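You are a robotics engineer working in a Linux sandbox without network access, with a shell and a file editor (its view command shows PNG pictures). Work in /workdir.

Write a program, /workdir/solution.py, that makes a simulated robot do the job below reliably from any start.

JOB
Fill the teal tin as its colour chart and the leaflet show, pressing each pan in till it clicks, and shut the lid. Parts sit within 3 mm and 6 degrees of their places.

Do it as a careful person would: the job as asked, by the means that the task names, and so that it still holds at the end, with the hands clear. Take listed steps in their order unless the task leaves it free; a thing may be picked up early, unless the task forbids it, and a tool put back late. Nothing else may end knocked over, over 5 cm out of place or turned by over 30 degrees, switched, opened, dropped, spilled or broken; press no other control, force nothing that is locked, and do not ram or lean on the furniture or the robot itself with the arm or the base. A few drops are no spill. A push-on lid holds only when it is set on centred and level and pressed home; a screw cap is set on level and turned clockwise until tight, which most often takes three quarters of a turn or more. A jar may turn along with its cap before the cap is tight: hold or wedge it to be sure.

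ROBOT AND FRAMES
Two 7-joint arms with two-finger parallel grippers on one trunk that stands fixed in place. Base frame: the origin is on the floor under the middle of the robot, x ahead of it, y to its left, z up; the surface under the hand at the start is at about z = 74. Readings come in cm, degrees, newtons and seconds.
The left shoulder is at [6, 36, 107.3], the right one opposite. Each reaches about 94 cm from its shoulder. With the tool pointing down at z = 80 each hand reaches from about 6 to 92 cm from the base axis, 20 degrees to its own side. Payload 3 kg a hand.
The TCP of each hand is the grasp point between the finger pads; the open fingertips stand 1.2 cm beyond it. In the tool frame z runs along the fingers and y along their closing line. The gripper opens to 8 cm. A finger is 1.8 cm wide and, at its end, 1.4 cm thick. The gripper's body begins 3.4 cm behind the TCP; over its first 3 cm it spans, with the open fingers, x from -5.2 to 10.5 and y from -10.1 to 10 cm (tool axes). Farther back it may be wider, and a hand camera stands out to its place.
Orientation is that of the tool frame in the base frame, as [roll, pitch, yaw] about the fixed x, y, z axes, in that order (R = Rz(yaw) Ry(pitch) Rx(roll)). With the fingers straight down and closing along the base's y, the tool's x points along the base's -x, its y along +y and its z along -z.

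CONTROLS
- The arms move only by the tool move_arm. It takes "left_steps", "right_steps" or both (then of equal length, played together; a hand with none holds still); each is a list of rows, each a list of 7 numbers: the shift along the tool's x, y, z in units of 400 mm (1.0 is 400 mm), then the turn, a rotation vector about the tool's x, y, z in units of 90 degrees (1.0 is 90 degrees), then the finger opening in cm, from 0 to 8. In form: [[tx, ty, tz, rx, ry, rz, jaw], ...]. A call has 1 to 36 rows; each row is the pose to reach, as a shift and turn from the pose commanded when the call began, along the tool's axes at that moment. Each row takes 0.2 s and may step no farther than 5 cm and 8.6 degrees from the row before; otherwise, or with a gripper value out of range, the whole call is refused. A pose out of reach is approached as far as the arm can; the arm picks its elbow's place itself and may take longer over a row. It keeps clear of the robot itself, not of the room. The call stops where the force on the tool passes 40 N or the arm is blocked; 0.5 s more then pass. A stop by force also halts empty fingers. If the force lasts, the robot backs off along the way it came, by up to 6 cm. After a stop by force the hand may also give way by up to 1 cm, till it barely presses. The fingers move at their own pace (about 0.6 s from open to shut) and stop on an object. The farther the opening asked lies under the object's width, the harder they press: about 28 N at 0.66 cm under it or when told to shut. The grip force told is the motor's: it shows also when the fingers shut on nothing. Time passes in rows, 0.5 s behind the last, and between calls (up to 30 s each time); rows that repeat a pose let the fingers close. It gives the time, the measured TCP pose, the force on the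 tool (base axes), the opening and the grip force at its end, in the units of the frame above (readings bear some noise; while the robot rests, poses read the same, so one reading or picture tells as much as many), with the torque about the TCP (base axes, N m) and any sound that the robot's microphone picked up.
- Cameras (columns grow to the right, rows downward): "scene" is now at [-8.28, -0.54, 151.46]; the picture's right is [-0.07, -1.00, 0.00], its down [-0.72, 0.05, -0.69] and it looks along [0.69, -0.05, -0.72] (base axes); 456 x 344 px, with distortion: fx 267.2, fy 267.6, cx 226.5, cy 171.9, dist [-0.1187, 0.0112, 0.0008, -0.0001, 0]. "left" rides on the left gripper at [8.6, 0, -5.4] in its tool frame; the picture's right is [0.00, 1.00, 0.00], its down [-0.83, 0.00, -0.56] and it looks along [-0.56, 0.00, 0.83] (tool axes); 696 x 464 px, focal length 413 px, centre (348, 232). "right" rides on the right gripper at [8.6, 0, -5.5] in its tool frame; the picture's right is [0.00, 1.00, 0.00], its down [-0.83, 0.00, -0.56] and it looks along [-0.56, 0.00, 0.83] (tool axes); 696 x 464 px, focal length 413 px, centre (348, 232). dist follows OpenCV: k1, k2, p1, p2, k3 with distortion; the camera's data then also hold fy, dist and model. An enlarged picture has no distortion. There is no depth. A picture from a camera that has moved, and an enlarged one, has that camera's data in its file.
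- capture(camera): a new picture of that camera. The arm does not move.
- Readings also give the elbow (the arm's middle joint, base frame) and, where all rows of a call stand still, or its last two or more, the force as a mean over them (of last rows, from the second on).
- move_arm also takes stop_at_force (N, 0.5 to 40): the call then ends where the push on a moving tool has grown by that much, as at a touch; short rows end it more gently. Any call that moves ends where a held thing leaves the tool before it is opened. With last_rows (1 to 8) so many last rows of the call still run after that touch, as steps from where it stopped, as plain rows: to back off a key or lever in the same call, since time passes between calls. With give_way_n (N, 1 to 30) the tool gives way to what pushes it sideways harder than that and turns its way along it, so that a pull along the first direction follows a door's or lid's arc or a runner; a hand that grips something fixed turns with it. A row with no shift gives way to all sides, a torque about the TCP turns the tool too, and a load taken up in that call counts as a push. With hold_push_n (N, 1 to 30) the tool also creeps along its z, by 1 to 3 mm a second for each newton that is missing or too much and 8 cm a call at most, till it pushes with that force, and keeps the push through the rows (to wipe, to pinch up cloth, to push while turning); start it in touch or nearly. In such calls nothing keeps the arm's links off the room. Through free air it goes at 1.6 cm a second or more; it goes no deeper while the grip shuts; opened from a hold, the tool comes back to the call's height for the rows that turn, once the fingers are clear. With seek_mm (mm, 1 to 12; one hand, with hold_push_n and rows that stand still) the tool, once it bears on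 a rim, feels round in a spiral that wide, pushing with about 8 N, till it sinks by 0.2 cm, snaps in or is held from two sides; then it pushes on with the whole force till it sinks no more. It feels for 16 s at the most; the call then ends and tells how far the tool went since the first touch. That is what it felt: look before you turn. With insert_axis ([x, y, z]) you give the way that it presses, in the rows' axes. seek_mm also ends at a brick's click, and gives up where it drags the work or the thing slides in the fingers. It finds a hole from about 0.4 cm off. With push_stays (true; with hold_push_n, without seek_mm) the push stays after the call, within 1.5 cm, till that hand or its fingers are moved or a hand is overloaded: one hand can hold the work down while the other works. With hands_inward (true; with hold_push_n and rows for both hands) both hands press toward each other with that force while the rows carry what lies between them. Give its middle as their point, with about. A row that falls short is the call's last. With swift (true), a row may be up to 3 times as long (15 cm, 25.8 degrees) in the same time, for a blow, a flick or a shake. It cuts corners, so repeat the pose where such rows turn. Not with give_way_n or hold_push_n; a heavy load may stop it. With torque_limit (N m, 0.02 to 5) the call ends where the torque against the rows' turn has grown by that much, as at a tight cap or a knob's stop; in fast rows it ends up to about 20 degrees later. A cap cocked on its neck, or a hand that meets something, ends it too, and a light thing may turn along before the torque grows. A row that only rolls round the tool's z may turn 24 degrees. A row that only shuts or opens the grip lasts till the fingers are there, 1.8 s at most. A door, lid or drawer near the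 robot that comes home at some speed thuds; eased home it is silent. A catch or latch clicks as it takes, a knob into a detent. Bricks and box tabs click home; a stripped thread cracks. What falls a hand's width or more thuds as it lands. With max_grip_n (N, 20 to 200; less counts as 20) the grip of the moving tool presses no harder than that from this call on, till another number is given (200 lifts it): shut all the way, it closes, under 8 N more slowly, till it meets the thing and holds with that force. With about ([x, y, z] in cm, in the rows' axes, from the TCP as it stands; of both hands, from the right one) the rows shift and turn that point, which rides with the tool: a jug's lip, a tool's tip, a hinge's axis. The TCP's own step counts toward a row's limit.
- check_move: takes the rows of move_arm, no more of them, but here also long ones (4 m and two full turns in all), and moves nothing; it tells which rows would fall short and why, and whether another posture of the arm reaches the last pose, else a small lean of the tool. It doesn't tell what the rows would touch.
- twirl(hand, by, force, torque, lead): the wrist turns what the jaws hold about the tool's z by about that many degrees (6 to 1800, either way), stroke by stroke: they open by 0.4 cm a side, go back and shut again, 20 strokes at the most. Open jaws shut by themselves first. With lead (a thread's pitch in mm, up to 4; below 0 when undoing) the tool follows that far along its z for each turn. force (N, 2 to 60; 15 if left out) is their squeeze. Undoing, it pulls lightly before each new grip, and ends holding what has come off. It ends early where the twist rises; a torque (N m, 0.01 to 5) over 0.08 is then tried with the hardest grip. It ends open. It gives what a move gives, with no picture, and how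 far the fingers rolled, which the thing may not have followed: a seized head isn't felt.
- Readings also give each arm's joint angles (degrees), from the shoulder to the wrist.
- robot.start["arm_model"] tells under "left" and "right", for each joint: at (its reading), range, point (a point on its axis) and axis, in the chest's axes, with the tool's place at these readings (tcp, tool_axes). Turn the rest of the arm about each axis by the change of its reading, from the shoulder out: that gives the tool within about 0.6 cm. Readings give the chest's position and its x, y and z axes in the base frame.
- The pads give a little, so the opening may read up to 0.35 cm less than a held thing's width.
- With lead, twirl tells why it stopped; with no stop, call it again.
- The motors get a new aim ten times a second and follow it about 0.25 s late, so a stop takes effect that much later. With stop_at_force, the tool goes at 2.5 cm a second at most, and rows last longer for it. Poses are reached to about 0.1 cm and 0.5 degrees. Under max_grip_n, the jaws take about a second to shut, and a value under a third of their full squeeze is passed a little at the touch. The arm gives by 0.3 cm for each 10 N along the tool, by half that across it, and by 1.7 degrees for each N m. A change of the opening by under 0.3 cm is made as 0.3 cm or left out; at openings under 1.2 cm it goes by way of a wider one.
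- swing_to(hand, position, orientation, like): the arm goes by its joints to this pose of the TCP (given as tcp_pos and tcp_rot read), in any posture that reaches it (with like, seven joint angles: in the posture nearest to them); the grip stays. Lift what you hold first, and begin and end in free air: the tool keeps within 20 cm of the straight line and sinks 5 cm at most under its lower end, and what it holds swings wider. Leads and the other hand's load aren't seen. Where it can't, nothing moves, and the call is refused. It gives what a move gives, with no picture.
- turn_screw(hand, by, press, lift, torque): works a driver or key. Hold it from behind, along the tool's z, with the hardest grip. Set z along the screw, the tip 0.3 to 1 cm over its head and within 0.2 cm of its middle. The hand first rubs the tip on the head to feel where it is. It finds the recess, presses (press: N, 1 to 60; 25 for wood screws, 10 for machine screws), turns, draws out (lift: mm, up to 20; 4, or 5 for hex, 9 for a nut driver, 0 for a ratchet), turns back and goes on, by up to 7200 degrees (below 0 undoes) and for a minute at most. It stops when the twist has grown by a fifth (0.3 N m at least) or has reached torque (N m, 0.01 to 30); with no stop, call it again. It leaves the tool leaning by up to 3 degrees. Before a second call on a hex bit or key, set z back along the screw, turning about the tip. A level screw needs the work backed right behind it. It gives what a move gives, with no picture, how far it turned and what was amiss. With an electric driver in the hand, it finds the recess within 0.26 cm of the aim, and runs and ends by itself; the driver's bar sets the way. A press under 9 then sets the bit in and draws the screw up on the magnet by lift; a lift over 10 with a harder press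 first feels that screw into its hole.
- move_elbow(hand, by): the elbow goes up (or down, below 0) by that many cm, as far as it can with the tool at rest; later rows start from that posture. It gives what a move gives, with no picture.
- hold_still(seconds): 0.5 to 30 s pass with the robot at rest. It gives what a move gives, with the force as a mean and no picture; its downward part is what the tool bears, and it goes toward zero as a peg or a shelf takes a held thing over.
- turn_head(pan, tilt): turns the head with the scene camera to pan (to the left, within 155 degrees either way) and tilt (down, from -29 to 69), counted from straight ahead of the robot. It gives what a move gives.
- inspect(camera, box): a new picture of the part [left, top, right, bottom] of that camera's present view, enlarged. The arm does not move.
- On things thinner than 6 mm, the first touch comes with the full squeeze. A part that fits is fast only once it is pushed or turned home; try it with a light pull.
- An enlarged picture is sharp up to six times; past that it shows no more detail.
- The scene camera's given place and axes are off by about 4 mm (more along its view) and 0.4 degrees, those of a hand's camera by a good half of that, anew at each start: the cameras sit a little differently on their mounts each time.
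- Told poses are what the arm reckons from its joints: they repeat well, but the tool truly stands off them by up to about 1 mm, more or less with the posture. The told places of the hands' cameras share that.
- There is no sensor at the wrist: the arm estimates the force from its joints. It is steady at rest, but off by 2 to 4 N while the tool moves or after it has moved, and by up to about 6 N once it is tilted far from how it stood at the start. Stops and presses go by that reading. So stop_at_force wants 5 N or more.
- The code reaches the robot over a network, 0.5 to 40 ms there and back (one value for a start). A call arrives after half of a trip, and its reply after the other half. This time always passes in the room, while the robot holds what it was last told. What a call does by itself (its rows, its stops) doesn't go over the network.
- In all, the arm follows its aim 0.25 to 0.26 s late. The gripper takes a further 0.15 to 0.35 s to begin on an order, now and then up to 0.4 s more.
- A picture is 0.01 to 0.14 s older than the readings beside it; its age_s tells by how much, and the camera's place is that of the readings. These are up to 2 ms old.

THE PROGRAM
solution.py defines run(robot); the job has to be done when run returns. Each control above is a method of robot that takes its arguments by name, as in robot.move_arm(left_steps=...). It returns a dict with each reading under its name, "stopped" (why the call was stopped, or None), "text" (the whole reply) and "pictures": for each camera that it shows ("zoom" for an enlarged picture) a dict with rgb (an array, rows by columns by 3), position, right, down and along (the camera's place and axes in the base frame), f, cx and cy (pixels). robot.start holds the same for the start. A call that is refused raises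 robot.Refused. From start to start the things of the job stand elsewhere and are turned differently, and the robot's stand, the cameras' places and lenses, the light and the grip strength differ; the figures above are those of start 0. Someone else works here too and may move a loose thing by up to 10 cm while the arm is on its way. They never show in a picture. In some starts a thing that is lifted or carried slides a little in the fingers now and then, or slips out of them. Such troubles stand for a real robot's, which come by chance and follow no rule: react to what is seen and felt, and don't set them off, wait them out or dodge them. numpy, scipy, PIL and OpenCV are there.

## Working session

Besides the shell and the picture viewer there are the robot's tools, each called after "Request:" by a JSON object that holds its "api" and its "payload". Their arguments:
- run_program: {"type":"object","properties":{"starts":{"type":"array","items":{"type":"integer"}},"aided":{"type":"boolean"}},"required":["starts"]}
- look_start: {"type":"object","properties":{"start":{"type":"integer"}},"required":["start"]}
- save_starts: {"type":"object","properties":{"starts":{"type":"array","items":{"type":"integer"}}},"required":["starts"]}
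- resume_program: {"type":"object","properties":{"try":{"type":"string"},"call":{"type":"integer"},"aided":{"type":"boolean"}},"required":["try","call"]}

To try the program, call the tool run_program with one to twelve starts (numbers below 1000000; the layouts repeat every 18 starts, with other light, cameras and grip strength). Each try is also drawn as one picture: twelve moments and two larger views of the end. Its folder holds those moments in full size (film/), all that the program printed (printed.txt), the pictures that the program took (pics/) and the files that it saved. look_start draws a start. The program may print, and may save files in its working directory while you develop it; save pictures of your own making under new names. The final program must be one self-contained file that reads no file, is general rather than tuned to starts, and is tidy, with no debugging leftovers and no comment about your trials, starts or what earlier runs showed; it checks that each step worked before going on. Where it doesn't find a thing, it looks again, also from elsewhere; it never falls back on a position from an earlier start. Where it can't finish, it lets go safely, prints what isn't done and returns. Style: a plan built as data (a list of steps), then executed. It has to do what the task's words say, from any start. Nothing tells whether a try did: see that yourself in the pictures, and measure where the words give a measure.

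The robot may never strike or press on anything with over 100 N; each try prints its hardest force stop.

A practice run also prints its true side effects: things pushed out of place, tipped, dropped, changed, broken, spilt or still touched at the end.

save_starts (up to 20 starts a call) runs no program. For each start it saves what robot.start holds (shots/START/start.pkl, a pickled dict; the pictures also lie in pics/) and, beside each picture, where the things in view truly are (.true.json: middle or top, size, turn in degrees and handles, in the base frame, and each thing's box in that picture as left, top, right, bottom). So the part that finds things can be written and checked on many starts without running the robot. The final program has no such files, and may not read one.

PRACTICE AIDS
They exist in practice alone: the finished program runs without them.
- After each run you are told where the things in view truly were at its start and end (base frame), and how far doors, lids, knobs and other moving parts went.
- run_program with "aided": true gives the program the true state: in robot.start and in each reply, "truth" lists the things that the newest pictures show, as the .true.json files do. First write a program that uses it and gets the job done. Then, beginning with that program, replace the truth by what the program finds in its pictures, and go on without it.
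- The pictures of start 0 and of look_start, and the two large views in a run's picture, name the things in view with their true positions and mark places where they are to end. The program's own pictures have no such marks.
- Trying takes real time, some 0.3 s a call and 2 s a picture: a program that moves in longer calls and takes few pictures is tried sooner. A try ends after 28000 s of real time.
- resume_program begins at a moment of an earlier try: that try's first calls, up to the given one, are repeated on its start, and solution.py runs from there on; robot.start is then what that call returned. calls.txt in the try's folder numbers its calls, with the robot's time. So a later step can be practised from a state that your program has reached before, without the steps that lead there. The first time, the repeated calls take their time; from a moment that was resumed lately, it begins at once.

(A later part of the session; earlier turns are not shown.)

```bash
cd /workdir; cat src/60_bench.py
```

```text
# ---------------------------------------------------------------- what is known, and what can be done with it

HOVER = 3.5
CARRY = 2.5
SCATTER = 0.3
Grasp = namedtuple("Grasp", "arm hold jaw")
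SQUARE = [(0, 0)]
ASKEW = list(itertools.product((0, -18, 18), (0, -10, 10)))[1:]
FAR_ASKEW = list(itertools.product((0, -18, 18, -33, 33), (0, -12, 12, -24, 24)))[1:]


@contextmanager
def supposing(thing, pose):
    """For planning: as if the thing were at that pose."""
    before, thing.pose = thing.pose, pose
    try:
        yield
    finally:
        thing.pose = before


def upright_rank(kind, R):
    """How a part let go in this attitude comes to lie: 0 as it should, 1 on a side, 2 upside down, 3 in doubt."""
    if kind is BRUSH:
        return 0
    lean = abs(R[2]) / kind.half
    lean = (np.linalg.norm(lean[:2]), lean[2]) if kind.round else lean
    second, first = np.argsort(lean)[-2:]
    if lean[first] < 1.25 * lean[second]:
        return 3
    return 1 if first < len(lean) - 1 else 2 * int(R[2, 2] < 0 and kind is not ERASER)


def steadied(part):
    """The turn about a round part's axis that makes its y level."""
    return turned(rot("z", heading(UP @ part.pose.R) if part.kind.round and part.pose.tilt > 3 else 0))


def fine_holds(part):
    """Tool poses on a part, in its frame, with which it can go straight into the tin."""
    kind = part.kind
    if kind is BRUSH:
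        holds = [turned(rot("z", roll)) @ kind.grip.along((slide, 0, 0)) @ turned(rot("z", flip))
                 for roll in (0, -7, 7, -14, 14, -20, 20) for slide in (0, -1.2, 1.2, -3.5, 3.5, -6) for flip in (0, 180)]
    else:
        holds = [turned(rot("z", spin)) @ kind.grip.shifted(higher * UP)
                 for higher in (0, 0.25, 0.45, 0.6) for spin in range(0, 360, 15 if kind.round else 180)]
    return steadied(part) @ Pose.stack(holds)


def bite(kind, holds):
    """For each hold of a stack: how far the pad that meets less of the part reaches down its side."""
    x, y, z = np.moveaxis((kind.hull - holds.p[:, None]) @ holds.R, -1, 0)
    depths, outer = np.where(abs(x) < 0.9, TIP - z, -1.0), 0.6 * y.max(1, keepdims=True)
    return np.min([np.where(side * y > outer, depths, -1.0).max(1) for side in (-1, 1)], 0)


def deep_holds(part, skews, any_way=False):
    """Tool poses on a part, in its frame, that take it firmly at some slant; askew, it turns as the fingers shut.

    The fingers close across its width or length, so that it can be turned upright; `any_way` adds its height.
    """
    axes, holds = (part.pose @ steadied(part)).R, []
    lines = [rot("z", spin)[:, 0] for spin in range(0, 360, 30 if part.kind.round else 90)] + [UP, -UP] * any_way
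    for across in np.array(lines) @ axes.T if part.kind is not BRUSH else ():
        down = unit(across[2] * across - UP)
        for yaw, roll in skews if abs(across[2]) < 0.55 else ():
            R = rot("z", yaw) @ np.column_stack([np.cross(across, down), across, down]) @ rot("x", roll)
            holds += [Pose(part.pose.p, R @ rot("y", -pitch)).along((0, 0, -back)) for pitch in (0, 12, 23, -12, -24, -34, -43)
                      for back in (0.8, 1.15, 1.35 + 0.015 * abs(pitch), *[1.65] * any_way)]
    holds = part.pose.inv() @ Pose.stack(holds)
    return holds[bite(part.kind, holds) > 0.45]


def width_in(kind, hold):
    """How wide a part is between the fingers."""
    return np.ptp(hold.R[..., 1] @ kind.hull.T, axis=-1)


def clamped(kind, held, opening):
    """How a part comes to sit once the fingers have shut on it: centred, and flat unless the opening speaks against."""
    line = held.R[1]
    if kind.round and abs(line[2]) < 0.7:
        flat = held.R @ (line * (1, 1, 0))
    else:
        flat = held.R[:, abs(line).argmax()] * np.sign(line[abs(line).argmax()])
    ways = [Pose(held.p * (1, 0, 1), R) for R in (turn_onto(flat, np.array([0.0, 1.0, 0.0])) @ held.R, held.R)]
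    return ways[int(opening > width_in(kind, ways[0].inv()))]


def aligned(kind, held, attitude, pose):
    """The tool pose nearest to an attitude that puts the part `held` (in the tool's frame) at a pose."""
    fix = turn_onto(attitude @ held.R[:, 2], pose.R[:, 2])
    if not kind.round:
        fix = rot("z", wrap(pose.yaw - heading(fix @ attitude @ held.R[:, 0]), 180)) @ fix
    return Pose(pose.p - fix @ attitude @ held.p, fix @ attitude)


def landings(kind, held, limit):
    """Tool poses that set a held part down on the origin so that it lies better than rank `limit`, the best first.

    Where any rank will do, the part may also drop the last bit, if the hand would touch down before it.
    """
    flat = turn_onto(DOWN @ held.R[:, 2], UP if kind is not BRUSH else DOWN @ held.R[:, 2] * (1, 1, 0)) @ DOWN
    found, floor = [], Boxes.spans((-40, 40, -40, 40, -20, 0))
    hand = PALM.grown(0.5) + fingers(width_in(kind, held.inv()) + 1.0)
    for R in [flat] + [tool(0, pitch) for pitch in range(-47, 26, 6)] * (kind is not BRUSH):
        lying, rank = turned(R @ held.R), upright_rank(kind, R @ held.R)
        if rank < limit:
            pose = lying.shifted(UP * (0.12 - lowest(kind, lying))) @ held.inv()
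            drop = max(0.0, 0.1 - hand.at(pose).clearance(floor))
            if slant(pose) < 50 and (limit > 3 or not drop):
                found.append((100 * rank + 300 * drop + lying.gap(squared(lying, kind.half))[1], pose.shifted(drop * UP)))
    return sorted(found, key=lambda landing: landing[0])[:3]


class Bench:
    """The table and the things on it, as last seen."""

    def __init__(self, arms, table):
        self.arms, self.table = arms, table
        self.boards, self.parts = [], []
        self.edge = self.leaflet = None
        self.rests = self.walls = Boxes()
        self.tin = Tin()

    # --- room

    def board_boxes(self):
        board = Boxes.spans((-BOARD_HALF[0], BOARD_HALF[0], -BOARD_HALF[1], BOARD_HALF[1], -BOARD_HEIGHT, 0))
        return Boxes.union([board.at(Pose((*b.p[:2], self.table + BOARD_HEIGHT), b.R)) for b in self.boards])

    def ground(self):
        return Boxes.spans((10, 200, -150, 150, self.table - 4, self.table)) + self.board_boxes()

    def fixtures(self):
        """The leaflet and the brush's rests."""
        if not self.leaflet:
            return self.rests
        half, height = LEAFLET_SIZE[0] / 2, LEAFLET_SIZE[1]
        sheet = Boxes.spans((0, 6, -half, half, 0, height)).at(turned(LEAFLET_LEAN))
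        return self.rests + (sheet + Boxes.spans((0, 25, -half, half, 0, 2))).grown(1.5).at(self.leaflet)

    def loose(self, *but):
        return Boxes.union([part.boxes() for part in self.parts if part not in but])

    def things(self, *but):
        """All that stands on the table; before the tin is found, the room that it may take."""
        tin = self.tin.boxes() if self.tin.pose else Boxes.spans((30, 120, -80, 80, self.table, self.table + 17))
        return (Boxes() if self.tin in but else tin) + self.fixtures() + self.loose(*but)

    def obstacles(self, *but):
        return self.ground() + self.walls + self.things(*but)

    # --- looking

    def viewpoint(self, targets, distance, turn=0.0, facing=None, arms=None):
        """The arm and pose from which the targets are best seen, looking `turn` degrees off the arm's own way."""
        point, obstacles, options = targets.mean(0), self.obstacles(), []
        screens = self.tin.lid_boxes(self.tin.pose) if self.tin.pose else Boxes()
        for arm, off, tilt in itertools.product(arms or self.arms, range(-180, 180, 20), (5, 20, 32, 44)):
            R = tool(heading(point - arm.shoulder) + off, tilt - LENS_SLANT)
            eye = point - distance * R @ LENS.R[:, 2]
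            pose = Pose(eye - R @ LENS.p, R)
            if arm.reaches(pose, 1.0):
                cost = abs(wrap(off - turn)) + abs(tilt - 22) + 300 * screens.hide(eye, targets).mean()
                cost += 1.5 * np.linalg.norm(point - arm.shoulder) + 10 * arm.parked
                cost += 0 if facing is None else 4 * max(0, angle_between(facing, eye - point) - 45)
                options.append((cost, arm, pose))
        for _, arm, pose in sorted(options, key=lambda option: option[0]):
            if arm.room(Pose.stack([pose, pose.along((0, 0, 2))]), WIDE, obstacles, -1).min() > 0.9:
                return arm, pose
        raise Trouble("no hand can look there")

    # --- taking and setting down

    def grasps(self, part, holds, arms, *ignoring, margin=0.0):
        """Those of the holds that these arms can take, each with its cost, the best first."""
        obstacles, found = self.obstacles(part, *ignoring), []
        holds = holds[slant(part.pose @ holds) < 50]
        for arm, play in itertools.product(arms, (1.3, 0.7)):
            keep, gap = np.arange(len(holds.p)), np.ones(len(holds.p))
            poses, jaws = part.pose @ holds, width_in(part.kind, holds) + play
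            for back, up in ((0, 0), (1.7, 0), (HOVER, 0), (0, CARRY)):
                way = poses[keep].along((0, 0, -back)).shifted(up * UP)
                gap[keep] = np.minimum(gap[keep], arm.room(way, jaws[keep], obstacles, 0.5 + 2 * margin))
                keep = keep[(gap[keep] > 0.12 + margin) & (jaws[keep] < WIDE)]
            keep = keep[arm.headroom(poses[keep].along((0, 0, -8)), obstacles) > 0.6]
            cost = 0.1 * slant(poses) + 0.03 * np.maximum(0, abs(arm.posture(poses)[1]) - 90) - 4 * np.minimum(gap, 0.7)
            cost += 7 * np.linalg.norm(holds.p, axis=1) - play + 0.05 * np.linalg.norm(part.pose.p - arm.pose.p)
            cost += 2.5 * sum((holds.R * hold.R).sum((1, 2)) > 2.97 for hold in part.tried)
            found += [(cost[i], Grasp(arm, holds[i], jaws[i])) for i in keep]
        return sorted(found, key=lambda option: option[0])

    def entry(self, arm, well, held, spare=0.5, near=None):
        """The lowest tool pose, turned about as `near` is, at which the arm can let a part go into its well; or None."""
        tin, kind, options = self.tin, well.kind, []
        for yaw in range(-180, 180, 15 if kind is ROUND else 180 if kind is PAN else 90):
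            attitude = tool(tin.pose.yaw + 90 + yaw)
            pose = aligned(kind, held, attitude, tin.pose @ well.seat)
            upright = np.trace(pose.R.T @ attitude) > (2.6 if kind is BRUSH else 2.9)
            if upright and arm.reaches(pose, spare) and (not near or pose.gap(near)[1] < 12):
                options.append((abs(yaw) + 0.5 * abs(arm.posture(pose)[1]), pose))
        jaw, lifts = width_in(kind, held.inv()) + 0.3, np.arange(*well.let_go, 0.02)
        for _, pose in sorted(options, key=lambda option: option[0]):
            poses = Pose.stack([pose.shifted(lift * UP) for lift in (*lifts, 3.0)])
            around = tin.lid_boxes(tin.pose) + self.fixtures() + self.ground()
            clear = np.nonzero(fingers(jaw).clearances(poses, tin.base_boxes(tin.pose), 0.2)[:-1] > 0.11)[0]
            if len(clear) and arm.room(poses[[clear[0], -1]], jaw + 0.3, around, spare).min() > 0.1:
                return poses[clear[0]]
        return None

    def nearest_first(self, arms):
        return sorted(arms, key=lambda arm: np.linalg.norm(arm.pose.p - self.tin.pose.p))

    def setters(self, well, spare=0.5):
        """The arms that can fill a well."""
        holds = fine_holds(Part(well.kind, well.seat))
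        holds = [holds[i] for i in range(2 if well.kind is BRUSH else 1)]
        return self.nearest_first(arm for arm in self.arms if any(self.entry(arm, well, h.inv(), spare) for h in holds))

    def fine_grasp(self, part, well, margin=0.0):
        """The best way to take an upright part, such that it can go straight into the well if one is given; or None."""
        grasps = self.grasps(part, fine_holds(part), self.setters(well) if well else self.arms, margin=margin)
        return next((g for _, g in grasps if not well or self.entry(g.arm, well, g.hold.inv())), None)

    def spots(self, part, shun):
        """Free, flat places on the table and the boards, away from the part `shun`; those on the way to the tin first."""
        reach = np.linalg.norm(part.kind.half) + 0.6
        grid = self.edge(np.array([(x, y, 0) for x in np.arange(6.0, 36, 2) for y in np.arange(-44.0, 45, 2)]))
        grid[:, 2] = self.table + 3
        ground = self.ground()
        levels = np.array([ground.top(grid + reach * rot("z", a)[:, 0]) for a in range(0, 360, 45)])
        grid[:, 2] = levels[0]
        free = self.things(part).distance(grid + 0.8 * UP)
        way = np.linalg.norm(grid - part.pose.p, axis=1) + 0.7 * np.linalg.norm(grid - self.tin.pose.p, axis=1)
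        fit = (np.ptp(levels, axis=0) < 0.1) & (free > reach + 2.0)
        if shun:
            fit &= np.linalg.norm(grid - shun.pose.p, axis=1) > 14
        return grid[fit][np.argsort((way - 3 * np.minimum(free, 7))[fit])]

    def landing(self, arm, part, held, limit, well=None, shun=None):
        """A tool pose at which the arm sets a part down, lying better than rank `limit`, or None.

        Up to a limit of 2, a part that ends upright must be fit to be taken from there into the well.
        """
        kind, obstacles, spots = part.kind, self.obstacles(part), self.spots(part, shun)
        jaw, yaws = width_in(kind, held.inv()) + 1.0, (0, -30, 30, -60, 60, -90, 90, -125, 125)
        for (badness, local), spot in itertools.product(landings(kind, held, limit), spots[:300:2]):
            poses = Pose.stack([level(*spot, heading(spot - arm.shoulder) + yaw) for yaw in yaws]) @ local
            room = np.min([arm.room(poses.shifted(z * UP), jaw, obstacles) for z in (0, HOVER, 9, 15)], 0)
            for pose in (poses[i] for i in np.nonzero(room > 0.08)[0]):
                with supposing(part, at_rest(kind, pose @ held, spot[2] + SCATTER)):
                    if badness >= 100 or limit > 2 or self.fine_grasp(part, well, SCATTER):
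                        return pose
        return None

    def next_grasp(self, part, well=None, shun=None):
        """How to take a part: so that it can go into the well, else to set it down better or away from `shun`."""
        rank = min(upright_rank(part.kind, part.pose.R), 2)
        fine = rank == 0 and well and self.fine_grasp(part, well)
        if fine:
            return fine
        for skews in (SQUARE, ASKEW):
            holds = fine_holds(part) if part.kind is BRUSH else deep_holds(part, skews)
            options = ((cost + 0.3 * badness, grasp) for cost, grasp in self.grasps(part, holds, self.arms)
                       for badness, _ in landings(part.kind, grasp.hold.inv(), max(rank, 1))[:1])
            for _, grasp in sorted(itertools.islice(options, 120), key=lambda option: option[0])[:6]:
                if self.landing(grasp.arm, part, grasp.hold.inv(), max(rank, 1), well, shun):
                    return grasp
        return None

    def any_grasp(self, part):
        """Some hold on a part that lies awkwardly, to carry it to a free place however it may lie there; or None."""
        for skews in (SQUARE, ASKEW, FAR_ASKEW):
            for _, grasp in self.grasps(part, deep_holds(part, skews, any_way=True), self.arms)[:12]:
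                if self.landing(grasp.arm, part, grasp.hold.inv(), 4):
                    return grasp
        return None

    def can_take(self, part, *ignoring):
        """Whether any hand gets round the part."""
        def holds():
            yield fine_holds(part)
            yield from (deep_holds(part, skews) for skews in (SQUARE, ASKEW))

        return any(self.grasps(part, these, self.arms, *ignoring) for these in holds())

    def blocker(self, part):
        """A neighbour that keeps the hands from a part, or None."""
        if self.can_take(part):
            return None
        near = sorted((p for p in self.parts if p is not part and p.pose.gap(part.pose)[0] < 14),
                      key=lambda p: p.pose.gap(part.pose)[0])
        for others in (*itertools.combinations(near, 1), *itertools.combinations(near[:5], 2), near):
            if self.can_take(part, *others):
                for other in others:
                    if self.can_take(other):
                        return other
        return None

    def push(self, part, shift):
        """An arm and the pose from which its shut fingers push a part along by that shift, or None."""
        ahead, obstacles = unit(shift), self.obstacles(part)
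        behind = part.pose.p - ahead * (abs(part.kind.hull @ part.pose.R.T @ ahead).max() + 2.3)
        floors = [floor for floor in (self.table, self.table + BOARD_HEIGHT) if floor < part.pose.p[2] + 0.2]
        yaws = sorted(range(0, 360, 30), key=lambda yaw: (yaw % 90 > 0, abs(yaw % 180 - 90)))
        for floor, yaw, pitch, arm in itertools.product(floors, yaws, (0, 20, -25, -40), self.arms):
            tip = (*behind[:2], floor + 0.25 + 0.92 * abs(math.sin(math.radians(pitch))))
            pose = Pose(tip, tool(heading(ahead) + yaw, pitch)).along((0, 0, -TIP))
            way = Pose.stack([pose.shifted(share * shift + up * UP) for share in np.linspace(0, 1, 7) for up in (0, HOVER)])
            if min(arm.room(way, 0.0, obstacles).min(), arm.room(way[:1], 0.0, part.boxes())[0]) > 0.15:
                return arm, pose
        return None

    def sweep(self, part):
        """For a part that no hand gets round: an arm, a pose and a shift that push it to where one does; or None."""
        kind, start, ground, things = part.kind, part.pose, self.ground(), self.things(part)
        square = heading(start.R[:, abs(start.R[2]).argmin()])
        for length, turn in itertools.product((4, 8), (0, 90, 180, 270, 45, 135, 225, 315)):
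            shift = length * rot("z", square + turn)[:, 0]
            way = Pose.stack([start.shifted(share * shift) for share in np.linspace(0, 1, 9)])
            off_ground, off_things = (kind.box.clearances(way, boxes) for boxes in (ground, things))
            floors = ground.top(way[-1](1.3 * kind.hull) + 3 * UP)
            if off_ground.min() > off_ground[0] - 0.05 and off_things.min() > min(1.0, off_things[0] - 0.05):
                push = np.ptp(floors) < 0.1 and self.edge.inv()(way[-1].p)[0] > 6 and self.push(part, shift)
                with supposing(part, at_rest(kind, way[-1], floors[0])):
                    if push and self.can_take(part):
                        return *push, shift
        return None

    # --- the lid and the tin

    def lid_push(self, leans=(0, 8, 15, 22, 28), spare=0.5):
        """An arm and the poses along which its shut fingers push the lid nearly home from behind, or None."""
        tin, obstacles = self.tin, self.ground() + self.fixtures() + self.loose()
        angles, back = np.linspace(tin.angle, Tin.AJAR, 31), tin.pose.R[:, 1]
        lids = Pose.stack([tin.lid(tin.pose, angle) for angle in angles])
        over = np.clip((95 - angles) / 25, 0, 1)[:, None]
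        for most, x, arm, flip in itertools.product(leans, (0, 4, -4, 8, -8), self.nearest_first(self.arms), (90, -90)):
            points = lids((x, -Tin.HALF[1], Tin.LID_DEPTH) + over * (0, 1.6, 0)) + 0.95 * back + (1.4 * over - 0.2) * UP
            axis = np.cross(points[0] - arm.shoulder, UP)
            path = [Pose(point, rot(axis, most * np.clip((angle - 40) / 70, 0, 1)) @ tool(tin.pose.yaw + flip))
                    for point, angle in zip(points, angles)]
            behind = path[0].shifted(1.8 * back - 0.3 * UP)
            path = [behind.shifted(4 * UP), behind, *path]
            poses = Pose.stack(path)
            if arm.reaches(poses, spare).all() and arm.room(poses, 0.0, obstacles, spare).min() > 0.5:
                if all(arm.headroom(poses[[i + 1]], tin.lid_boxes(tin.pose, angles[i]))[0] > 0.4 for i in range(0, 31, 3)):
                    return arm, path
        return None

    def workable(self, spare, parts):
        """Whether the wells, the lid and these parts are within the hands' reach."""
        if not all(self.setters(well, spare) for well in self.tin.wells if not well.filled):
            return False
        return bool(self.lid_push((22,), spare)) and all(self.can_take(part, *self.parts) for part in parts)

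    def tin_shift(self, parts):
        """The least shift that makes the tin workable: a grasp on its wall and the pose to drag it to; or None."""
        tin, start, (x, y) = self.tin, self.tin.pose, Tin.HALF - Tin.WALL / 2
        places = [(-x, 0, 90), (x, 0, 90), (0, -y, 0), (-6, -y, 0), (6, -y, 0)]
        holds = [Pose((u, v, TIP + 0.1), tool(yaw + flip)) for u, v, yaw in places for flip in (0, 180)]
        others = self.loose() + self.fixtures() + self.board_boxes()
        grasps = [Grasp(arm, hold, 1.3) for hold, arm in itertools.product(holds, self.arms)
                  if arm.room(start @ Pose.stack([hold, hold.shifted(HOVER * UP)]), 1.4,
                              others + tin.lid_boxes(start)).min() > 0.2]
        body = tin.boxes().at(start.inv())
        least = min(0.5, tin.boxes().clearance(others) - 0.05)
        shifts = itertools.product(np.arange(-6, 22, 1.5), np.arange(-6, 7, 2.0), range(-28, 29, 7))
        for back, aside, turn in sorted(shifts, key=lambda s: math.hypot(s[0], s[1], 0.25 * s[2])):
            goal = Pose(start.p + self.edge.R @ (-back, aside, 0), rot("z", turn) @ start.R)
            way = Pose.stack([start.toward(goal, share) for share in np.linspace(0, 1, 7)])
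            if self.edge.inv()(goal(rectangle(0, 0, x, y)))[:, 0].min() < 3 or body.clearances(way, others).min() < least:
                continue
            with supposing(tin, goal):
                for grasp in grasps if self.workable(1.2, parts) else ():
                    if grasp.arm.room(way @ grasp.hold, 1.4, others).min() > 0.2:
                        return grasp, goal
        return None
```

```bash
cd /workdir; cat src/70_scout.py
```

```text
# ---------------------------------------------------------------- looking round

TABLE = 74.0
FAR = 34.0
TILES = [np.array([x, y, x + 0.546, y + 0.546]) for x in (0.086, 0.368) for y in (0.043, 0.41)]
OTHER_COLOUR = 30.0
COLOUR_DOUBT = 12.0
DARKEST_WHITE = 0.8


class Load:
    """A part in a hand; `held` is its pose in the tool's frame."""

    def __init__(self, arm, part, held):
        self.arm, self.part, self.held = arm, part, held

    def boxes(self):
        return self.part.kind.box.at(self.held)


def read_paint(part, view):
    """Notes on which side a pan's paint is and, if it faces up, its colour; gloss only pales it, so the darkest counts."""
    for pose in (part.pose, part.pose @ FLIP):
        colour = paint_colour(part.kind, pose, view)
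        if colour is not None:
            painted = colour.min() < DARKEST_WHITE
            part.pose = pose if painted else pose @ FLIP
            if painted and pose.tilt < 45 and (part.colour is None or colour.sum() < part.colour.sum()):
                part.colour = colour
            return


class Scout:
    """Takes the cameras round and keeps the bench up to date."""

    def __init__(self, robot):
        self.robot = robot
        self.arms = [Arm(robot, side) for side in ("left", "right")]
        self.bench = Bench(self.arms, TABLE)
        self.tin = self.bench.tin
        self.middle = None
        self.load = None
        self.hints = []

    # --- going

    def travel(self, arm, pose, jaw=None):
        others = Boxes.union([other.body() for other in self.arms if other is not arm])
        load = self.load.boxes() if self.load and self.load.arm is arm else Boxes()
        arm.travel(pose, self.bench.obstacles() + others, load, jaw)

    def park(self, *arms):
        for arm in arms or self.arms:
            if not arm.parked:
                with suppress(Trouble):
                    self.travel(arm, arm.lay_by())
                if arm.pose.p[2] < self.bench.table + 25:
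                    raise Trouble(f"the {arm.side} hand does not get clear of the table")
                arm.swing_to_rest()

    def go(self, arm, pose, jaw=None):
        """Takes one hand to a pose, with the other out of the way."""
        self.park(*(other for other in self.arms if other is not arm or arm.twisted))
        self.travel(arm, pose, jaw)

    def look_at(self, targets, distance=FAR, **how):
        arm, pose = self.bench.viewpoint(targets, distance, arms=self.load and [self.load.arm], **how)
        self.go(arm, pose, None if self.load else WIDE)
        return arm

    def see_past_parts(self, arm, *where):
        """A picture in which the loose parts and the one in the hand count as being in the way."""
        view = arm.see(*where).behind(self.bench.loose().grown(0.1))
        return view.behind(self.load.boxes().grown(0.05).at(view.tool)) if self.load else view

    # --- the table and the tin

    def find_lenses(self):
        for arm in self.arms:
            if not arm.find_lens():
                self.park(arm)
                arm.find_lens()

    def survey_table(self):
        """Finds the boards, the table's edge and the leaflet with the head's camera."""
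        def zoom(point, width):
            return View(self.robot.inspect(camera="scene", box=whole.box(point, width))["pictures"]["zoom"])

        bench, (pan, tilt) = self.bench, self.robot.start["head pan, tilt"]
        self.park()
        for turn in (0, 15, -15):
            if turn:
                self.robot.turn_head(pan=pan + turn, tilt=tilt)
            whole = View(self.robot.capture(camera="scene")["pictures"]["scene"])
            ahead = whole.on_level(whole.centre, bench.table + BOARD_HEIGHT)
            boards = find_boards([whole, *(zoom(ahead + (0, y, 0), 58) for y in (24, -24))], ahead)
            if len(boards) == 2:
                self.middle = np.mean([board.p for board in boards], 0)
                behind = self.middle + (25, 0, -0.4)
                edge = find_table_edge([whole], boards)
                bench.boards, bench.edge = boards, edge.along(edge.inv()(self.middle) * (0, 1, 0))
                bench.walls = BEYOND_TABLE.at(bench.edge)
                bench.leaflet = find_leaflet([whole, zoom(behind + 12 * UP, 62)], behind) or bench.leaflet
                if bench.leaflet:
                    return
        if not bench.boards:
            raise Trouble("the boards are not to be seen")

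    def place_tin(self, pose, anchor=(0, 0, 0)):
        """Enters the tin as level; a slant that the camera saw is taken out about the point `anchor` of the tin."""
        flat = rot("z", pose.yaw)
        self.tin.pose = Pose(pose(anchor) - flat @ anchor, flat)
        self.bench.table = self.tin.pose.p[2] - Tin.TRAY

    def locate_tin(self):
        """Finds the tin, from where it was last seen or from between the boards."""
        tin, last = self.tin, self.tin.pose.p if self.tin.pose else self.middle
        for shift, turn in (((0, 0, 0), 0), ((-8, 0, 0), 50), ((8, 0, 0), -50), ((0, 15, 0), -25), ((0, -15, 0), 25)):
            point = np.array([*last[:2], self.bench.table + Tin.TRAY]) + shift
            arm = self.look_at(point + rectangle(0, 0, 8, 8), turn=turn)
            views = [self.see_past_parts(arm)]
            fit = find_tin(tin, views, point, 14)
            if fit.score > 0.6 and fit.seen > 200:
                views.append(self.see_past_parts(arm, fit.pose.p, 30))
                return self.place_tin(fit_edges(tin, fit.pose, views, (0.15, 0.06), NEARLY_LEVEL).pose)
        raise Trouble("the tin is not to be seen")

    def watch_tin(self, arm, anchor):
        """Brings the tin's pose up to date from a hand that hovers over it."""
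        tin, view = self.tin, self.see_past_parts(arm)
        fits = []
        for shift in ((0, 0, 0), (0.3, 0, 0), (-0.3, 0, 0), (0, 0.3, 0), (0, -0.3, 0)):
            fits.append(fit_edges(tin, tin.pose.along(shift), [view], (0.5, 0.25, 0.1, 0.05), NEARLY_LEVEL))
            if fits[-1].score > 0.9:
                break
        fit = max(fits, key=lambda fit: fit.score)
        if fit.score < 0.8 or fit.pose.gap(tin.pose)[0] > 1.2:
            self.locate_tin()
            raise Trouble("the tin was not where it had been")
        self.place_tin(fit.pose, anchor)

    def watch_marks(self, view):
        """Corrects the tin's place by a close picture of its wells."""
        tin = self.tin
        fit = fit_edges(tin.marks(tin.pose, view), tin.pose, [view], (0.2, 0.08, 0.04), (0.2, 0.2, *[0.002] * 4))
        if fit.seen > 12:
            if fit.score < 0.5:
                raise Trouble("the tin has moved under the hand")
            self.place_tin(fit.pose)

    def read_chart(self):
        """Measures how far the lid stands open and reads the colour of each well off the chart."""
        tin, pans = self.tin, self.tin.rows[0] + self.tin.rows[1]
        for turn in (0, 60, -60):
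            lid = tin.lid(tin.pose)
            swatches = lid(np.array([(*well.swatch, Tin.CHART_DEPTH - 0.5) for well in pans]))
            view = self.look_at(swatches, turn=turn, facing=-lid.R[:, 2]).see(swatches.mean(0), 32)
            angle = lid_angle(tin, view)
            if angle:
                tin.angle = angle
                for well, colour in chart_colours(tin, view, angle).items():
                    well.colour = colour
            if all(well.colour is not None for well in pans):
                return
        raise Trouble("the colour chart is not to be read")

    # --- the parts

    def screens(self):
        return self.tin.lid_boxes(self.tin.pose) + self.tin.contents().at(self.tin.pose)

    def close_up(self, arm, part):
        return arm.see(part.pose.p, 5 + 2 * np.linalg.norm(part.kind.half)).behind(self.screens() + self.bench.loose(part))

    def check(self, arm, part):
        """Takes a close picture of a part and fits it anew, if need be with its paint on the other side."""
        view = self.close_up(arm, part)
        for pose in (part.pose, part.pose @ FLIP)[:2 if part.kind.rim else 1]:
            fit = fit_part(part.kind, pose, [view], (0.4, 0.15, 0.05))
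            if fit.score >= 0.7 and fit.seen >= 30:
                part.pose = fit.pose
                read_paint(part, view)
                return True
        return False

    def examine(self, part):
        """Fits a part to pictures from two sides; tells whether it lies otherwise than was thought."""
        before = part.pose
        views = [self.close_up(self.look_at(before(part.kind.hull), 22, turn=turn), part) for turn in (-60, 60)]
        fit = fit_part(part.kind, before, views, (0.9, 0.4, 0.15, 0.06))
        if fit.score > 0.5:
            part.pose = fit.pose
        else:
            self.strike_out(part)
        return fit.score <= 0.5 or before.gap(part.pose)[0] > 0.15 or before.gap(part.pose)[1] > 3

    def strike_out(self, part):
        """Takes a part off the list; if it is missed, it is looked for where it was."""
        self.bench.parts.remove(part)
        self.hints.append(part.pose.p)

    def take_stock(self, arm, view):
        """Strikes out the parts that a picture should show and does not, and enters those that are new."""
        bench, view = self.bench, view.behind(self.screens())
        for part in list(bench.parts):
            clear = view.behind(bench.loose(part))
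            if clear.sees(part.pose(part.kind.hull)).mean() > 0.9 and fit_part(part.kind, part.pose, [clear]).score < 0.6:
                bench.parts.remove(part)
        ground = bench.ground() + self.tin.base_boxes(self.tin.pose)
        missing = [kind for kind in KINDS if len(self.have(kind)) < len(self.wanted(kind))]
        for part in find_parts(view, ground, bench.loose(), missing):
            if self.check(arm, part) and bench.loose().distance(part.pose.p)[0] > 0.3:
                bench.parts.append(part)

    def scan(self, point, turn=0.0):
        """Looks over the table round a point."""
        bench = self.bench
        arm = self.look_at(point + rectangle(0, 0, 8, 8), turn=turn)
        whole = arm.see()
        for index, board in enumerate(bench.boards):
            if whole.sees(board.p)[0]:
                bench.boards[index] = fit_edges(BOARD_EDGES, board, [whole], (2, 0.8, 0.3), (1.5, 1.5, *[0.01] * 3, 4)).pose
        for tile in TILES:
            self.take_stock(arm, arm.see(box=(tile * np.tile(whole.size, 2)).tolist()))
        brush = None if self.have(BRUSH) else find_brush(whole.behind(self.screens()), bench.ground())
        if brush and self.check(arm, brush):
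            bench.parts.append(brush)
            if brush.pose.p[2] > bench.ground().top(brush.pose.p)[0] + 1.2:
                bench.rests = BRUSH_RESTS.at(level(*brush.pose.p, heading(brush.pose.R[:, 2])))

    def lookouts(self):
        """Where to look for what is missing: where it was last, on the boards, then all over the table."""
        bench = self.bench
        hints, self.hints = self.hints[::-1], []
        around = [bench.edge((x, y, 0)) for x in (10, 30) for y in (0, -22, 22, -44, 44)]
        likely = [*hints, *(board.p for board in bench.boards)]
        for points, turn in ((likely, 0), (likely, 60), ([self.tin.pose.p, *around], 0), (likely, -60), (around, -60)):
            yield from ((np.array([*point[:2], bench.table + 1]), turn) for point in points)

    def seek(self, enough):
        """Looks round till `enough` holds."""
        for point, turn in self.lookouts():
            if enough():
                return
            with suppress(Trouble):
                self.scan(point, turn)

    def have(self, kind):
        return [part for part in self.bench.parts + ([self.load.part] if self.load else []) if part.kind is kind]

    def wanted(self, kind):
        return [well for well in self.tin.wells if well.kind is kind and not well.filled]

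    def find_all(self):
        """Looks for all that is yet to go into the tin; what stays hidden is sought again when its turn comes."""
        self.seek(lambda: all(well.filled or self.part_for(well) for well in self.tin.wells))
        self.hints = []

    def find_for(self, well):
        if self.hints or not self.part_for(well):
            self.find_all()
        if not self.part_for(well):
            raise Trouble(f"the part for the {well.name} is not to be found")
        return self.part_for(well)

    def part_for(self, well):
        """The part that belongs in a well, or None; a pan whose paint has not shown yet may be any."""
        parts, wells = self.have(well.kind), self.wanted(well.kind)
        if well.kind is not PAN or not parts:
            return parts[0] if parts else None
        gaps = np.array([[OTHER_COLOUR if part.colour is None else colour_gap(part.colour, other.colour)
                          for part in parts] for other in wells])
        for row, column in zip(*linear_sum_assignment(gaps ** 2)):
            if wells[row] is well and gaps[row, column] < gaps[:, column].min() + COLOUR_DOUBT:
                return parts[column]
        return None
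```

```bash
cd /workdir; cat src/80_worker.py src/90_plan.py
```

```text
# ---------------------------------------------------------------- the work

TOUCH = 8.0


class Worker(Scout):
    """Takes the parts, sets them in and shuts the lid."""

    # --- taking and setting down

    def mind_load(self):
        """Makes sure that the hand still holds its part."""
        load = self.load
        if load and load.arm.opening < width_in(load.part.kind, load.held.inv()) - 0.6:
            self.hints.append(load.arm.pose.p)
            self.load = None
            raise Trouble(f"the {load.part.kind.name} has slipped from the fingers")

    def weigh_up(self, view=None):
        """Measures how the part sits in the hand; tells whether it shows there."""
        self.mind_load()
        load = self.load
        arm, part = load.arm, load.part
        view = view or arm.see(arm.pose(load.held.p), 3 + 2 * np.linalg.norm(part.kind.half))
        guess = view.tool @ load.held
        fit = fit_edges(part.kind, guess, [view], (0.1, 0.05, 0.04), (0.4, 0.4, 0.4, 8, 8, 8))
        for x, z, turn in itertools.product((0, -0.5, 0.5), (0, 0.4), (0, -15, 15)):
            if fit.score > 0.85:
                break
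            start = Pose(guess.p + view.tool.R @ (x, 0, z), rot(view.tool.R[:, 1], turn) @ guess.R)
            other = fit_edges(part.kind, start, [view], (0.4, 0.2, 0.1, 0.04), (1, 1, 1, 20, 20, 20))
            fit = other if other.score > fit.score + 0.03 else fit
        if fit.score > 0.5:
            part.pose = fit.pose
            if part.colour is None:
                read_paint(part, view)
            load.held = view.tool.inv() @ part.pose
        return fit.score > 0.5

    def lies_as_planned(self, arm, part):
        """Takes a last look at a part from above."""
        planned = part.pose
        if not self.check(arm, part):
            self.strike_out(part)
            raise Trouble(f"the {part.kind.name} is not where it was")
        return planned.gap(part.pose)[0] < 0.5 and planned.gap(part.pose)[1] < 6

    def sweep(self, part, arm, pose, shift):
        """Pushes a part along with shut fingers; afterwards it is looked for anew."""
        self.go(arm, pose.shifted(HOVER * UP), 0.0)
        if self.lies_as_planned(arm, part):
            self.strike_out(part)
            arm.grip(0)
            if arm.nudge(pose.p - arm.pose.p, stop_at_force=TOUCH) or arm.nudge(shift, stop_at_force=TOUCH):
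                raise Trouble("the fingers have met something")
            arm.nudge(HOVER * UP - 0.5 * unit(shift), step=1.0)

    def take(self, part, grasp):
        """Takes a part, unless it lies otherwise than planned for."""
        arm = grasp.arm
        part.tried.append(grasp.hold)
        self.go(arm, (part.pose @ grasp.hold).along((0, 0, -HOVER)), grasp.jaw)
        if not self.lies_as_planned(arm, part):
            part.tried.pop()
            return
        pose = part.pose @ grasp.hold
        arm.move(pose.along((0, 0, -1.8)))
        self.strike_out(part)
        if arm.nudge(pose.p - arm.pose.p, step=0.45, stop_at_force=TOUCH):
            raise Trouble("the fingers have met something")
        arm.arrive(pose)
        arm.grip(0)
        self.load = Load(arm, part, clamped(part.kind, arm.pose.inv() @ part.pose, arm.opening))
        self.mind_load()
        arm.nudge(CARRY * UP, step=1.0)
        if not self.weigh_up():
            raise Trouble(f"the {part.kind.name} does not show in the hand")
        self.hints.pop()

    def let_go(self, play):
        """Opens the fingers a little and draws them off; the part counts as lying where it was let go."""
        arm, part = self.load.arm, self.load.part
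        part.pose, self.load = arm.pose @ self.load.held, None
        self.bench.parts.append(part)
        arm.grip(arm.opening + 0.13 + play)
        arm.nudge(HOVER * UP, step=1.2)
        return part

    def put_down(self, well=None, shun=None):
        """Sets the held part down where it is better to take, upright if that can be done."""
        bench, load = self.bench, self.load
        arm, part = load.arm, load.part
        rank = min(upright_rank(part.kind, part.pose.R), 2)
        choices = [(max(rank, 1), well), (max(rank, 1), None), (3, None), (4, None)]
        pose = next(filter(None, (bench.landing(arm, part, load.held, *choice, shun) for choice in choices)), None)
        if not pose:
            raise Trouble(f"there is no place to put the {part.kind.name} down")
        self.go(arm, pose.shifted(2.5 * UP))
        self.weigh_up()
        spot = pose(load.held.p)
        floor = bench.ground().top(spot + 2 * UP)[0]
        arm.nudge(UP * (floor + 0.1 - lowest(part.kind, arm.pose @ load.held)), stop_at_force=TOUCH)
        self.let_go(1.0)
        part.pose = at_rest(part.kind, part.pose, floor)
        self.find_again(arm, part)

    def find_again(self, arm, part):
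        """Enters a part that was let go as the hand's camera shows it."""
        if not self.check(arm, part):
            self.strike_out(part)
            self.take_stock(arm, arm.see(part.pose.p, 14))

    def fetch(self, well):
        """Takes the part for a well, or first does what it takes to get at it."""
        bench, part = self.bench, self.find_for(well)
        if well.catches(self.tin.pose.inv() @ part.pose) and not bench.fine_grasp(part, well):
            arm = bench.setters(well)[0]
            self.hover_over(arm, well, HOVER)
            return self.settle(arm, well, part)
        grasp = bench.next_grasp(part, well)
        if grasp:
            return self.take(part, grasp)
        blocker = bench.blocker(part)
        grasp = blocker and bench.next_grasp(blocker, shun=part)
        if grasp:
            return self.take(blocker, grasp)
        sweep = not bench.can_take(part) and bench.sweep(part)
        if sweep:
            return self.sweep(part, *sweep)
        grasp = bench.any_grasp(part)
        if grasp:
            return self.take(part, grasp)
        if not self.examine(part) and (self.tin.covers(part.pose.p) or not self.bring_tin_near(part)):
            raise Trouble(f"no hand gets at the part for the {well.name}")

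    # --- filling the tin

    def set_in(self, well, entry):
        """Brings the held part over its well, steers it by both as one picture shows them, and lets it drop in."""
        def aim():
            pose = self.bench.entry(arm, well, load.held, -0.5, near=entry)
            if not pose:
                raise Trouble(f"the {kind.name} has shifted in the fingers")
            return pose

        def over(gap):
            pose = aim()
            return pose.shifted(UP * max(0.0, tin.pose.p[2] + gap - lowest(kind, pose @ load.held)))

        tin, load = self.tin, self.load
        arm, kind = load.arm, well.kind
        self.go_in_from_front(arm, over(CARRY))
        self.watch_tin(arm, well.seat.p * (1, 1, 0))
        self.weigh_up()
        for _ in range(3):
            arm.move(over(1.3), step=0.8)
            arm.nudge(over(0.7).p - arm.pose.p, stop_at_force=TOUCH)
            view = arm.see((tin.pose @ well.seat).p + 0.6 * UP, 4.5 + 2 * np.linalg.norm(kind.half))
            self.weigh_up(view)
            self.watch_marks(view.behind(load.boxes().grown(0.05).at(view.tool)))
            if aim().gap(arm.pose)[1] < 1.3:
                break
        foot = load.held(kind.foot)
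        arm.nudge(over(0.12)(foot) - arm.pose(foot), stop_at_force=TOUCH)
        arm.trim(foot, aim()(foot), 0.025)
        if arm.pose.p[2] > aim().p[2] + 0.06:
            arm.nudge(UP * (aim().p[2] - arm.pose.p[2]), step=0.2, stop_at_force=TOUCH)
        self.mind_load()
        self.settle(arm, well, self.let_go(0.4))

    def go_in_from_front(self, arm, pose):
        """To a pose over the tin; from outside it comes by the front, so as to carry little over the rest."""
        tin = self.tin
        gate = pose.shifted(tin.pose.R[:, 1] * (-Tin.HALF[1] - 2 - tin.pose.inv()(pose.p)[1]))
        if not tin.covers(arm.pose.p) and arm.room(Pose.stack([gate]), WIDE / 2, self.bench.obstacles())[0] > 0.9:
            self.go(arm, gate)
        self.go(arm, pose)

    def see_in(self, arm, well):
        """The pose, in the tin's frame, of the part in a well or on its rim; None if the camera shows none."""
        tin, kind = self.tin, well.kind
        self.watch_tin(arm, well.seat.p * (1, 1, 0))
        seat = tin.pose @ well.seat
        others = Boxes.union([w.kind.box.at(w.seat) for w in tin.wells if w.filled and w is not well])
        view = arm.see(seat.p + 0.5 * UP, 4.5 + 2 * np.linalg.norm(kind.half))
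        fit = fit_in_well(kind, seat, view.behind((others + Tin.DECK).at(tin.pose)))
        return tin.pose.inv() @ fit.pose if fit.score > 0.65 else None

    def hover_over(self, arm, well, height):
        """Brings the shut fingertips to that height over the part in a well."""
        top = (self.tin.pose @ well.seat).p + well.kind.half[0 if well.kind is BRUSH else 2] * UP
        holds = fine_holds(Part(well.kind, well.seat))
        entry = self.bench.entry(arm, well, holds[0].inv()) or self.bench.entry(arm, well, holds[1].inv())
        self.go(arm, Pose(top + (TIP + height) * UP, entry.R), 0.0)
        arm.grip(0)
        return top

    def stroke(self, arm, well, part):
        """Wipes a part that has caught on the rim of its well inward and round, with shut fingers and a light push."""
        top = self.hover_over(arm, well, HOVER)
        inward = (top - part.pose(part.kind.foot) + 0.5 * part.pose.R[:, 2]) * (1, 1, 0)
        arm.move(Pose((*top[:2], part.pose(part.kind.hull)[:, 2].max() + TIP + 0.1), arm.pose.R), step=1.0)
        way = [(0, 0, 0)] * 4 + [share * inward for share in (0.25, 0.5, 0.75, 1)]
        way += [inward + 0.12 * rot("z", turn) @ unit(inward) for turn in range(0, 361, 45)] + [inward]
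        arm.play([Pose(np.array(shift) @ arm.pose.R) for shift in way], hold_push_n=6)
        arm.nudge(HOVER * UP, step=1.0)

    def settle(self, arm, well, part):
        """Counts a well as filled once its part shows in it, and helps a part in that has caught on the rim."""
        bench, tin = self.bench, self.tin
        part.pose = tin.pose @ well.seat
        for strokes_left in (2, 1, 0):
            pose = self.see_in(arm, well)
            if not pose:
                break
            if well.seats(pose):
                bench.parts = [other for other in bench.parts if not tin.covers(other.pose.p)]
                well.filled = True
                return
            part.pose = tin.pose @ pose
            if part.kind is BRUSH or not strokes_left or not well.catches(pose):
                break
            self.stroke(arm, well, part)
        self.find_again(arm, part)
        raise Trouble(f"the {part.kind.name} has not dropped into its place")

    def fill(self, well):
        """Takes whatever step comes next on the part's way into its well, till it lies there."""
        for _ in range(12):
            if well.filled:
                return
            load, part = self.load, self.part_for(well)
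            if not self.bench.setters(well):
                self.bring_tin_near()
            elif not load:
                self.fetch(well)
            elif load.part is not part:
                self.put_down(shun=part)
            elif entry := self.bench.entry(load.arm, well, load.held, 0.0):
                self.set_in(well, entry)
            else:
                self.put_down(well)
        raise Trouble(f"the part for the {well.name} does not get there")

    def push_home(self, arm, top, depth, most):
        """Presses on a point with shut fingers, ever harder up to `most`, till it clicks; tells whether it did."""
        arm.move(Pose(top + (TIP + 0.3) * UP, arm.pose.R), step=1.0)
        free, pushed = arm.lift, 0.0
        try:
            for further in (0.3 + depth, *[0.2] * 8):
                stopped = arm.nudge(-further * UP, step=0.2, stop_at_force=30)
                pushed += further
                if arm.heard("snap", "click"):
                    return True
                if stopped or arm.lift - free > most:
                    break
            return False
        finally:
            arm.nudge((pushed + 2.0) * UP, step=0.8)

    def press(self, well):
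        """Presses a pan in till it clicks; one that lies fully down and yields to no push is home already."""
        self.fill(well)
        arm = self.bench.setters(well)[0]
        top = self.hover_over(arm, well, 1.65)
        if any(self.push_home(arm, top + 0.15 * UP, 1.0, 30) for _ in range(2)):
            return
        pose = self.see_in(arm, well)
        if not (pose and well.seats(pose, pressed=True)):
            well.filled = False
            self.hints.append(top)
            raise Trouble(f"the {well.name} does not click")

    # --- the tin and its lid

    def bring_tin_near(self, *needed):
        """Shifts the tin, if the hands would not reach all of it or the parts round it; tells whether it did."""
        bench = self.bench
        if self.load:
            self.put_down()
        for parts in ([part for part in bench.parts if bench.can_take(part, self.tin, *bench.parts)], needed):
            if bench.workable(0.5, parts):
                return False
            shift = bench.tin_shift(parts)
            if shift:
                self.drag_tin(*shift)
                return True
        raise Trouble("the tin cannot be brought within reach")

    def drag_tin(self, grasp, goal):
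        """Pinches the tin's wall and slides the tin over the table."""
        tin, (arm, hold, jaw) = self.tin, grasp
        self.go(arm, (tin.pose @ hold).shifted(HOVER * UP), jaw)
        self.watch_tin(arm, hold.p * (1, 1, 0))
        arm.move((tin.pose @ hold).shifted(UP))
        if arm.nudge((tin.pose @ hold).p - arm.pose.p, stop_at_force=TOUCH):
            raise Trouble("the fingers have met the tin")
        arm.grip(0)
        distance, angle = tin.pose.gap(goal)
        count = math.ceil(max(distance / 0.6, angle / 2.0, 1))
        try:
            arm.follow([tin.pose.toward(goal, (i + 1) / count) @ hold for i in range(count)])
        finally:
            self.place_tin(arm.pose @ hold.inv())
            arm.grip(jaw)
            arm.nudge(HOVER * UP, step=1.0)
        self.locate_tin()

    def lid_way(self):
        way = self.bench.lid_push()
        if not way:
            raise Trouble("no hand gets at the lid")
        return way

    def lower_lid(self):
        """Pushes the lid over from behind, till it lies on its clasp."""
        if not self.bench.lid_push():
            self.bring_tin_near()
        arm, path = self.lid_way()
        self.go(arm, path[0], 0.0)
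        arm.grip(0)
        try:
            arm.follow(arm.between(arm.pose, path[1], 1.0), stop_at_force=TOUCH)
            arm.follow(arm.between(arm.pose, path[2], 0.4) + path[3:])
        except Trouble:
            arm.nudge(UP * (path[0].p[2] + 2 - arm.pose.p[2]), step=2.0)
            raise
        self.tin.angle = Tin.AJAR

    def snap_lid(self):
        arm, path = self.lid_way()
        self.go(arm, path[-1], 0.0)
        top = np.array([*arm.pose.p[:2], self.tin.pose.p[2] + Tin.HINGE[2] + Tin.LID_DEPTH])
        if not self.push_home(arm, top + 1.4 * UP, 1.8, 25):
            raise Trouble("the lid does not click shut")

    # --- when something goes wrong

    def recover(self, again):
        """Lifts the hands off whatever they met; after a bump, or when trouble comes again, looks round anew."""
        bumped = any(arm.reply["stopped"] for arm in self.arms)
        with suppress(Trouble):
            self.mind_load()
        for arm in self.arms:
            if arm.pose.p[2] < self.bench.table + 8:
                with suppress(Trouble):
                    if not self.load and arm.opening > arm.jaw + 0.3:
                        arm.grip(arm.opening + 1.0)
                    arm.nudge(3 * UP, step=1.0)
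        if (bumped or again) and self.tin.pose and self.tin.angle > Tin.AJAR:
            with suppress(Trouble):
                self.park()
                self.locate_tin()

    def clear_hands(self):
        if self.load:
            self.put_down()
        self.park()


# ---------------------------------------------------------------- the plan

Step = namedtuple("Step", "what action args", defaults=[()])
ATTEMPTS = 10


def make_plan(worker):
    tin = worker.tin
    plan = [Step("measure the hand cameras", worker.find_lenses),
            Step("survey the table", worker.survey_table),
            Step("find the tin", worker.locate_tin),
            Step("read the colour chart", worker.read_chart),
            Step("find the parts", worker.find_all),
            Step("bring the tin within reach", worker.bring_tin_near)]
    for well in tin.wells:
        plan.append(Step(f"set in the {well.name}", worker.fill, (well,)))
        if well.kind.rim:
            plan.append(Step(f"press in the {well.name}", worker.press, (well,)))
    return plan + [Step("find the filled tin", worker.locate_tin),
                   Step("lower the lid", worker.lower_lid),
                   Step("press the lid shut", worker.snap_lid),
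                   Step("clear the hands", worker.clear_hands)]


def carry_out(step, worker):
    """Does one step, anew after each trouble; tells whether it is done."""
    for attempt in range(ATTEMPTS):
        try:
            step.action(*step.args)
            return True
        except Trouble as trouble:
            print(f"{step.what}: {trouble}")
            worker.recover(again=attempt > 1)
    return False


def run(robot):
    worker = Worker(robot)
    plan = make_plan(worker)
    for index, step in enumerate(plan):
        if not carry_out(step, worker):
            carry_out(plan[-1], worker)
            print("Not done: " + "; ".join(rest.what for rest in plan[index:-1] or plan[-1:]))
            return
    print("The tin is filled and shut.")
```

```bash
cd /workdir; cp -r src src_bak5; cat dev/ed.py; cat dev/hooks.py | head -60; ls start0/pics; ls runs/026_start2 runs/026_start2/film | head -40
```

```text
def sub(f,a,b):
    f='/workdir/src/'+f if '/' not in f else f
    import glob
    f=glob.glob(f+'*')[0]
    s=open(f).read(); assert s.count(a)==1,(f,a,s.count(a)); open(f,'w').write(s.replace(a,b))
def between(f,a,b,new):
    import glob
    f=glob.glob('/workdir/src/'+f+'*')[0]
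    s=open(f).read(); i=s.index(a); j=s.index(b,i+1); assert s.count(a)==1,(a,s.count(a)); open(f,'w').write(s[:i]+new+s[j:])


# ======== development hooks
import time as _time, pickle as _pickle, traceback as _tb, functools as _ft, sys as _sys
np.set_printoptions(precision=2, suppress=True, linewidth=200)
class _G: f=None; depth=0; worker=None; pics=0; calls=0; t0=_time.time(); views=[]; truth=None
def _log(*a):
    if _G.f is None: _G.f=open('log.txt','w')
    print('%4.0f c%-4d'%(_time.time()-_G.t0,_G.calls)+' '*_G.depth,*a,file=_G.f,flush=True)
def _s(x):
    if isinstance(x,Pose): return '(%s y%.1f t%.1f)'%(x.p,x.yaw,min(x.tilt,180-x.tilt)) if x.p.ndim==1 else 'stack'
    if isinstance(x,Part): return '%s%s%s'%(x.kind.name,_s(x.pose),'' if x.colour is None else x.colour)
    if isinstance(x,Well): return x.name
    if isinstance(x,Arm): return x.side
    if isinstance(x,Grasp): return 'G(%s %s %.1f)'%(x.arm.side,_s(x.hold),x.jaw)
    if isinstance(x,Fit): return 'Fit(%s s%.2f n%d)'%(_s(x.pose),x.score,x.seen)
    if isinstance(x,(list,tuple)): return '['+' '.join(map(_s,x[:3]))+']'
    if isinstance(x,(View,Boxes)) or callable(x): return type(x).__name__
    return str(x)
def _trace(cls,names):
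    for n in names.split():
        def mk(f,n):
            @_ft.wraps(f)
            def g(self,*a,**k):
                _log(n,*map(_s,a)); _G.depth+=1
                try: r=f(self,*a,**k)
                except Trouble as e: _G.depth-=1; _log('!!',n,e); raise
                _G.depth-=1
                if r is not None: _log('=',_s(r))
                return r
            return g
        setattr(cls,n,mk(getattr(cls,n),n))
_trace(Scout,'survey_table locate_tin read_chart check scan find_all examine')
_trace(Worker,'sweep take put_down set_in see_in fill push_home bring_tin_near lower_lid snap_lid stroke settle recover find_again')
_fe=fit_edges
def fit_edges(thing,pose,views,*a,**k):
    r=_fe(thing,pose,views,*a,**k); who=_sys._getframe(1).f_code.co_name
    if who in('weigh_up','watch_tin','lies_in','locate_tin','watch_marks'):
        _log(who,'p%s'%getattr(views[-1],'n','?'),_s(r),'d',r.pose.p-pose.p,'%.1f'%pose.gap(r.pose)[1])
        _G.views.append((who,_G.calls,[getattr(v,'n',None) for v in views],[(v.hidden.c,v.hidden.R,v.hidden.h) for v in views],getattr(thing,'name','tin'),(pose.p,pose.R),(r.pose.p,r.pose.R),[w.filled for w in _G.worker.tin.wells]))
    return r
_fw=fit_in_well
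def fit_in_well(kind,pose,view):
    r=_fw(kind,pose,view); views=[view]; pose=pose.shifted(0.1*UP)
    _log('lies_in','p%s'%view.n,_s(r),'d',r.pose.p-pose.p,'%.1f'%pose.gap(r.pose)[1])
    _G.views.append(('lies_in',_G.calls,[view.n],[(v.hidden.c,v.hidden.R,v.hidden.h) for v in views],kind.name,(pose.p,pose.R),(r.pose.p,r.pose.R),[w.filled for w in _G.worker.tin.wells]))
    return r
_fp=fit_part
def fit_part(kind,pose,views,*a,**k):
    r=_fp(kind,pose,views,*a,**k); who=_sys._getframe(1).f_code.co_name
    if who in('check','examine'):
        _log(who,'p%s'%getattr(views[-1],'n','?'),_s(r),'d',r.pose.p-pose.p,'%.1f'%pose.gap(r.pose)[1])
        _G.views.append((who,_G.calls,[getattr(v,'n',None) for v in views],[(v.hidden.c,v.hidden.R,v.hidden.h) for v in views],kind.name,(pose.p,pose.R),(r.pose.p,r.pose.R),[w.filled for w in _G.worker.tin.wells]))
    return r
_see=Arm.see; _cams={}
def _see2(self,*a,**k):
    v=_see(self,*a,**k); v.n=_G.calls; _cams[v.n]=(v.camera.p,v.camera.R,v.tool.p,v.tool.R,self.opening,self.side); return v
Arm.see=_see2
_lg=Worker.let_go
def _lg2(self,play):
000_left.json
000_left.png
000_right.json
000_right.png
000_scene.json
000_scene.png
runs/026_start2:
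calls.txt
dbg.pkl
film
film.png
log.txt
pics
printed.txt
solution.py

runs/026_start2/film:
00_0s.png
01_37s.png
02_91s.png
03_133s.png
04_194s.png
05_272s.png
06_419s.png
07_580s.png
08_725s.png
09_848s.png
10_1047s.png
11_1167s.png
```

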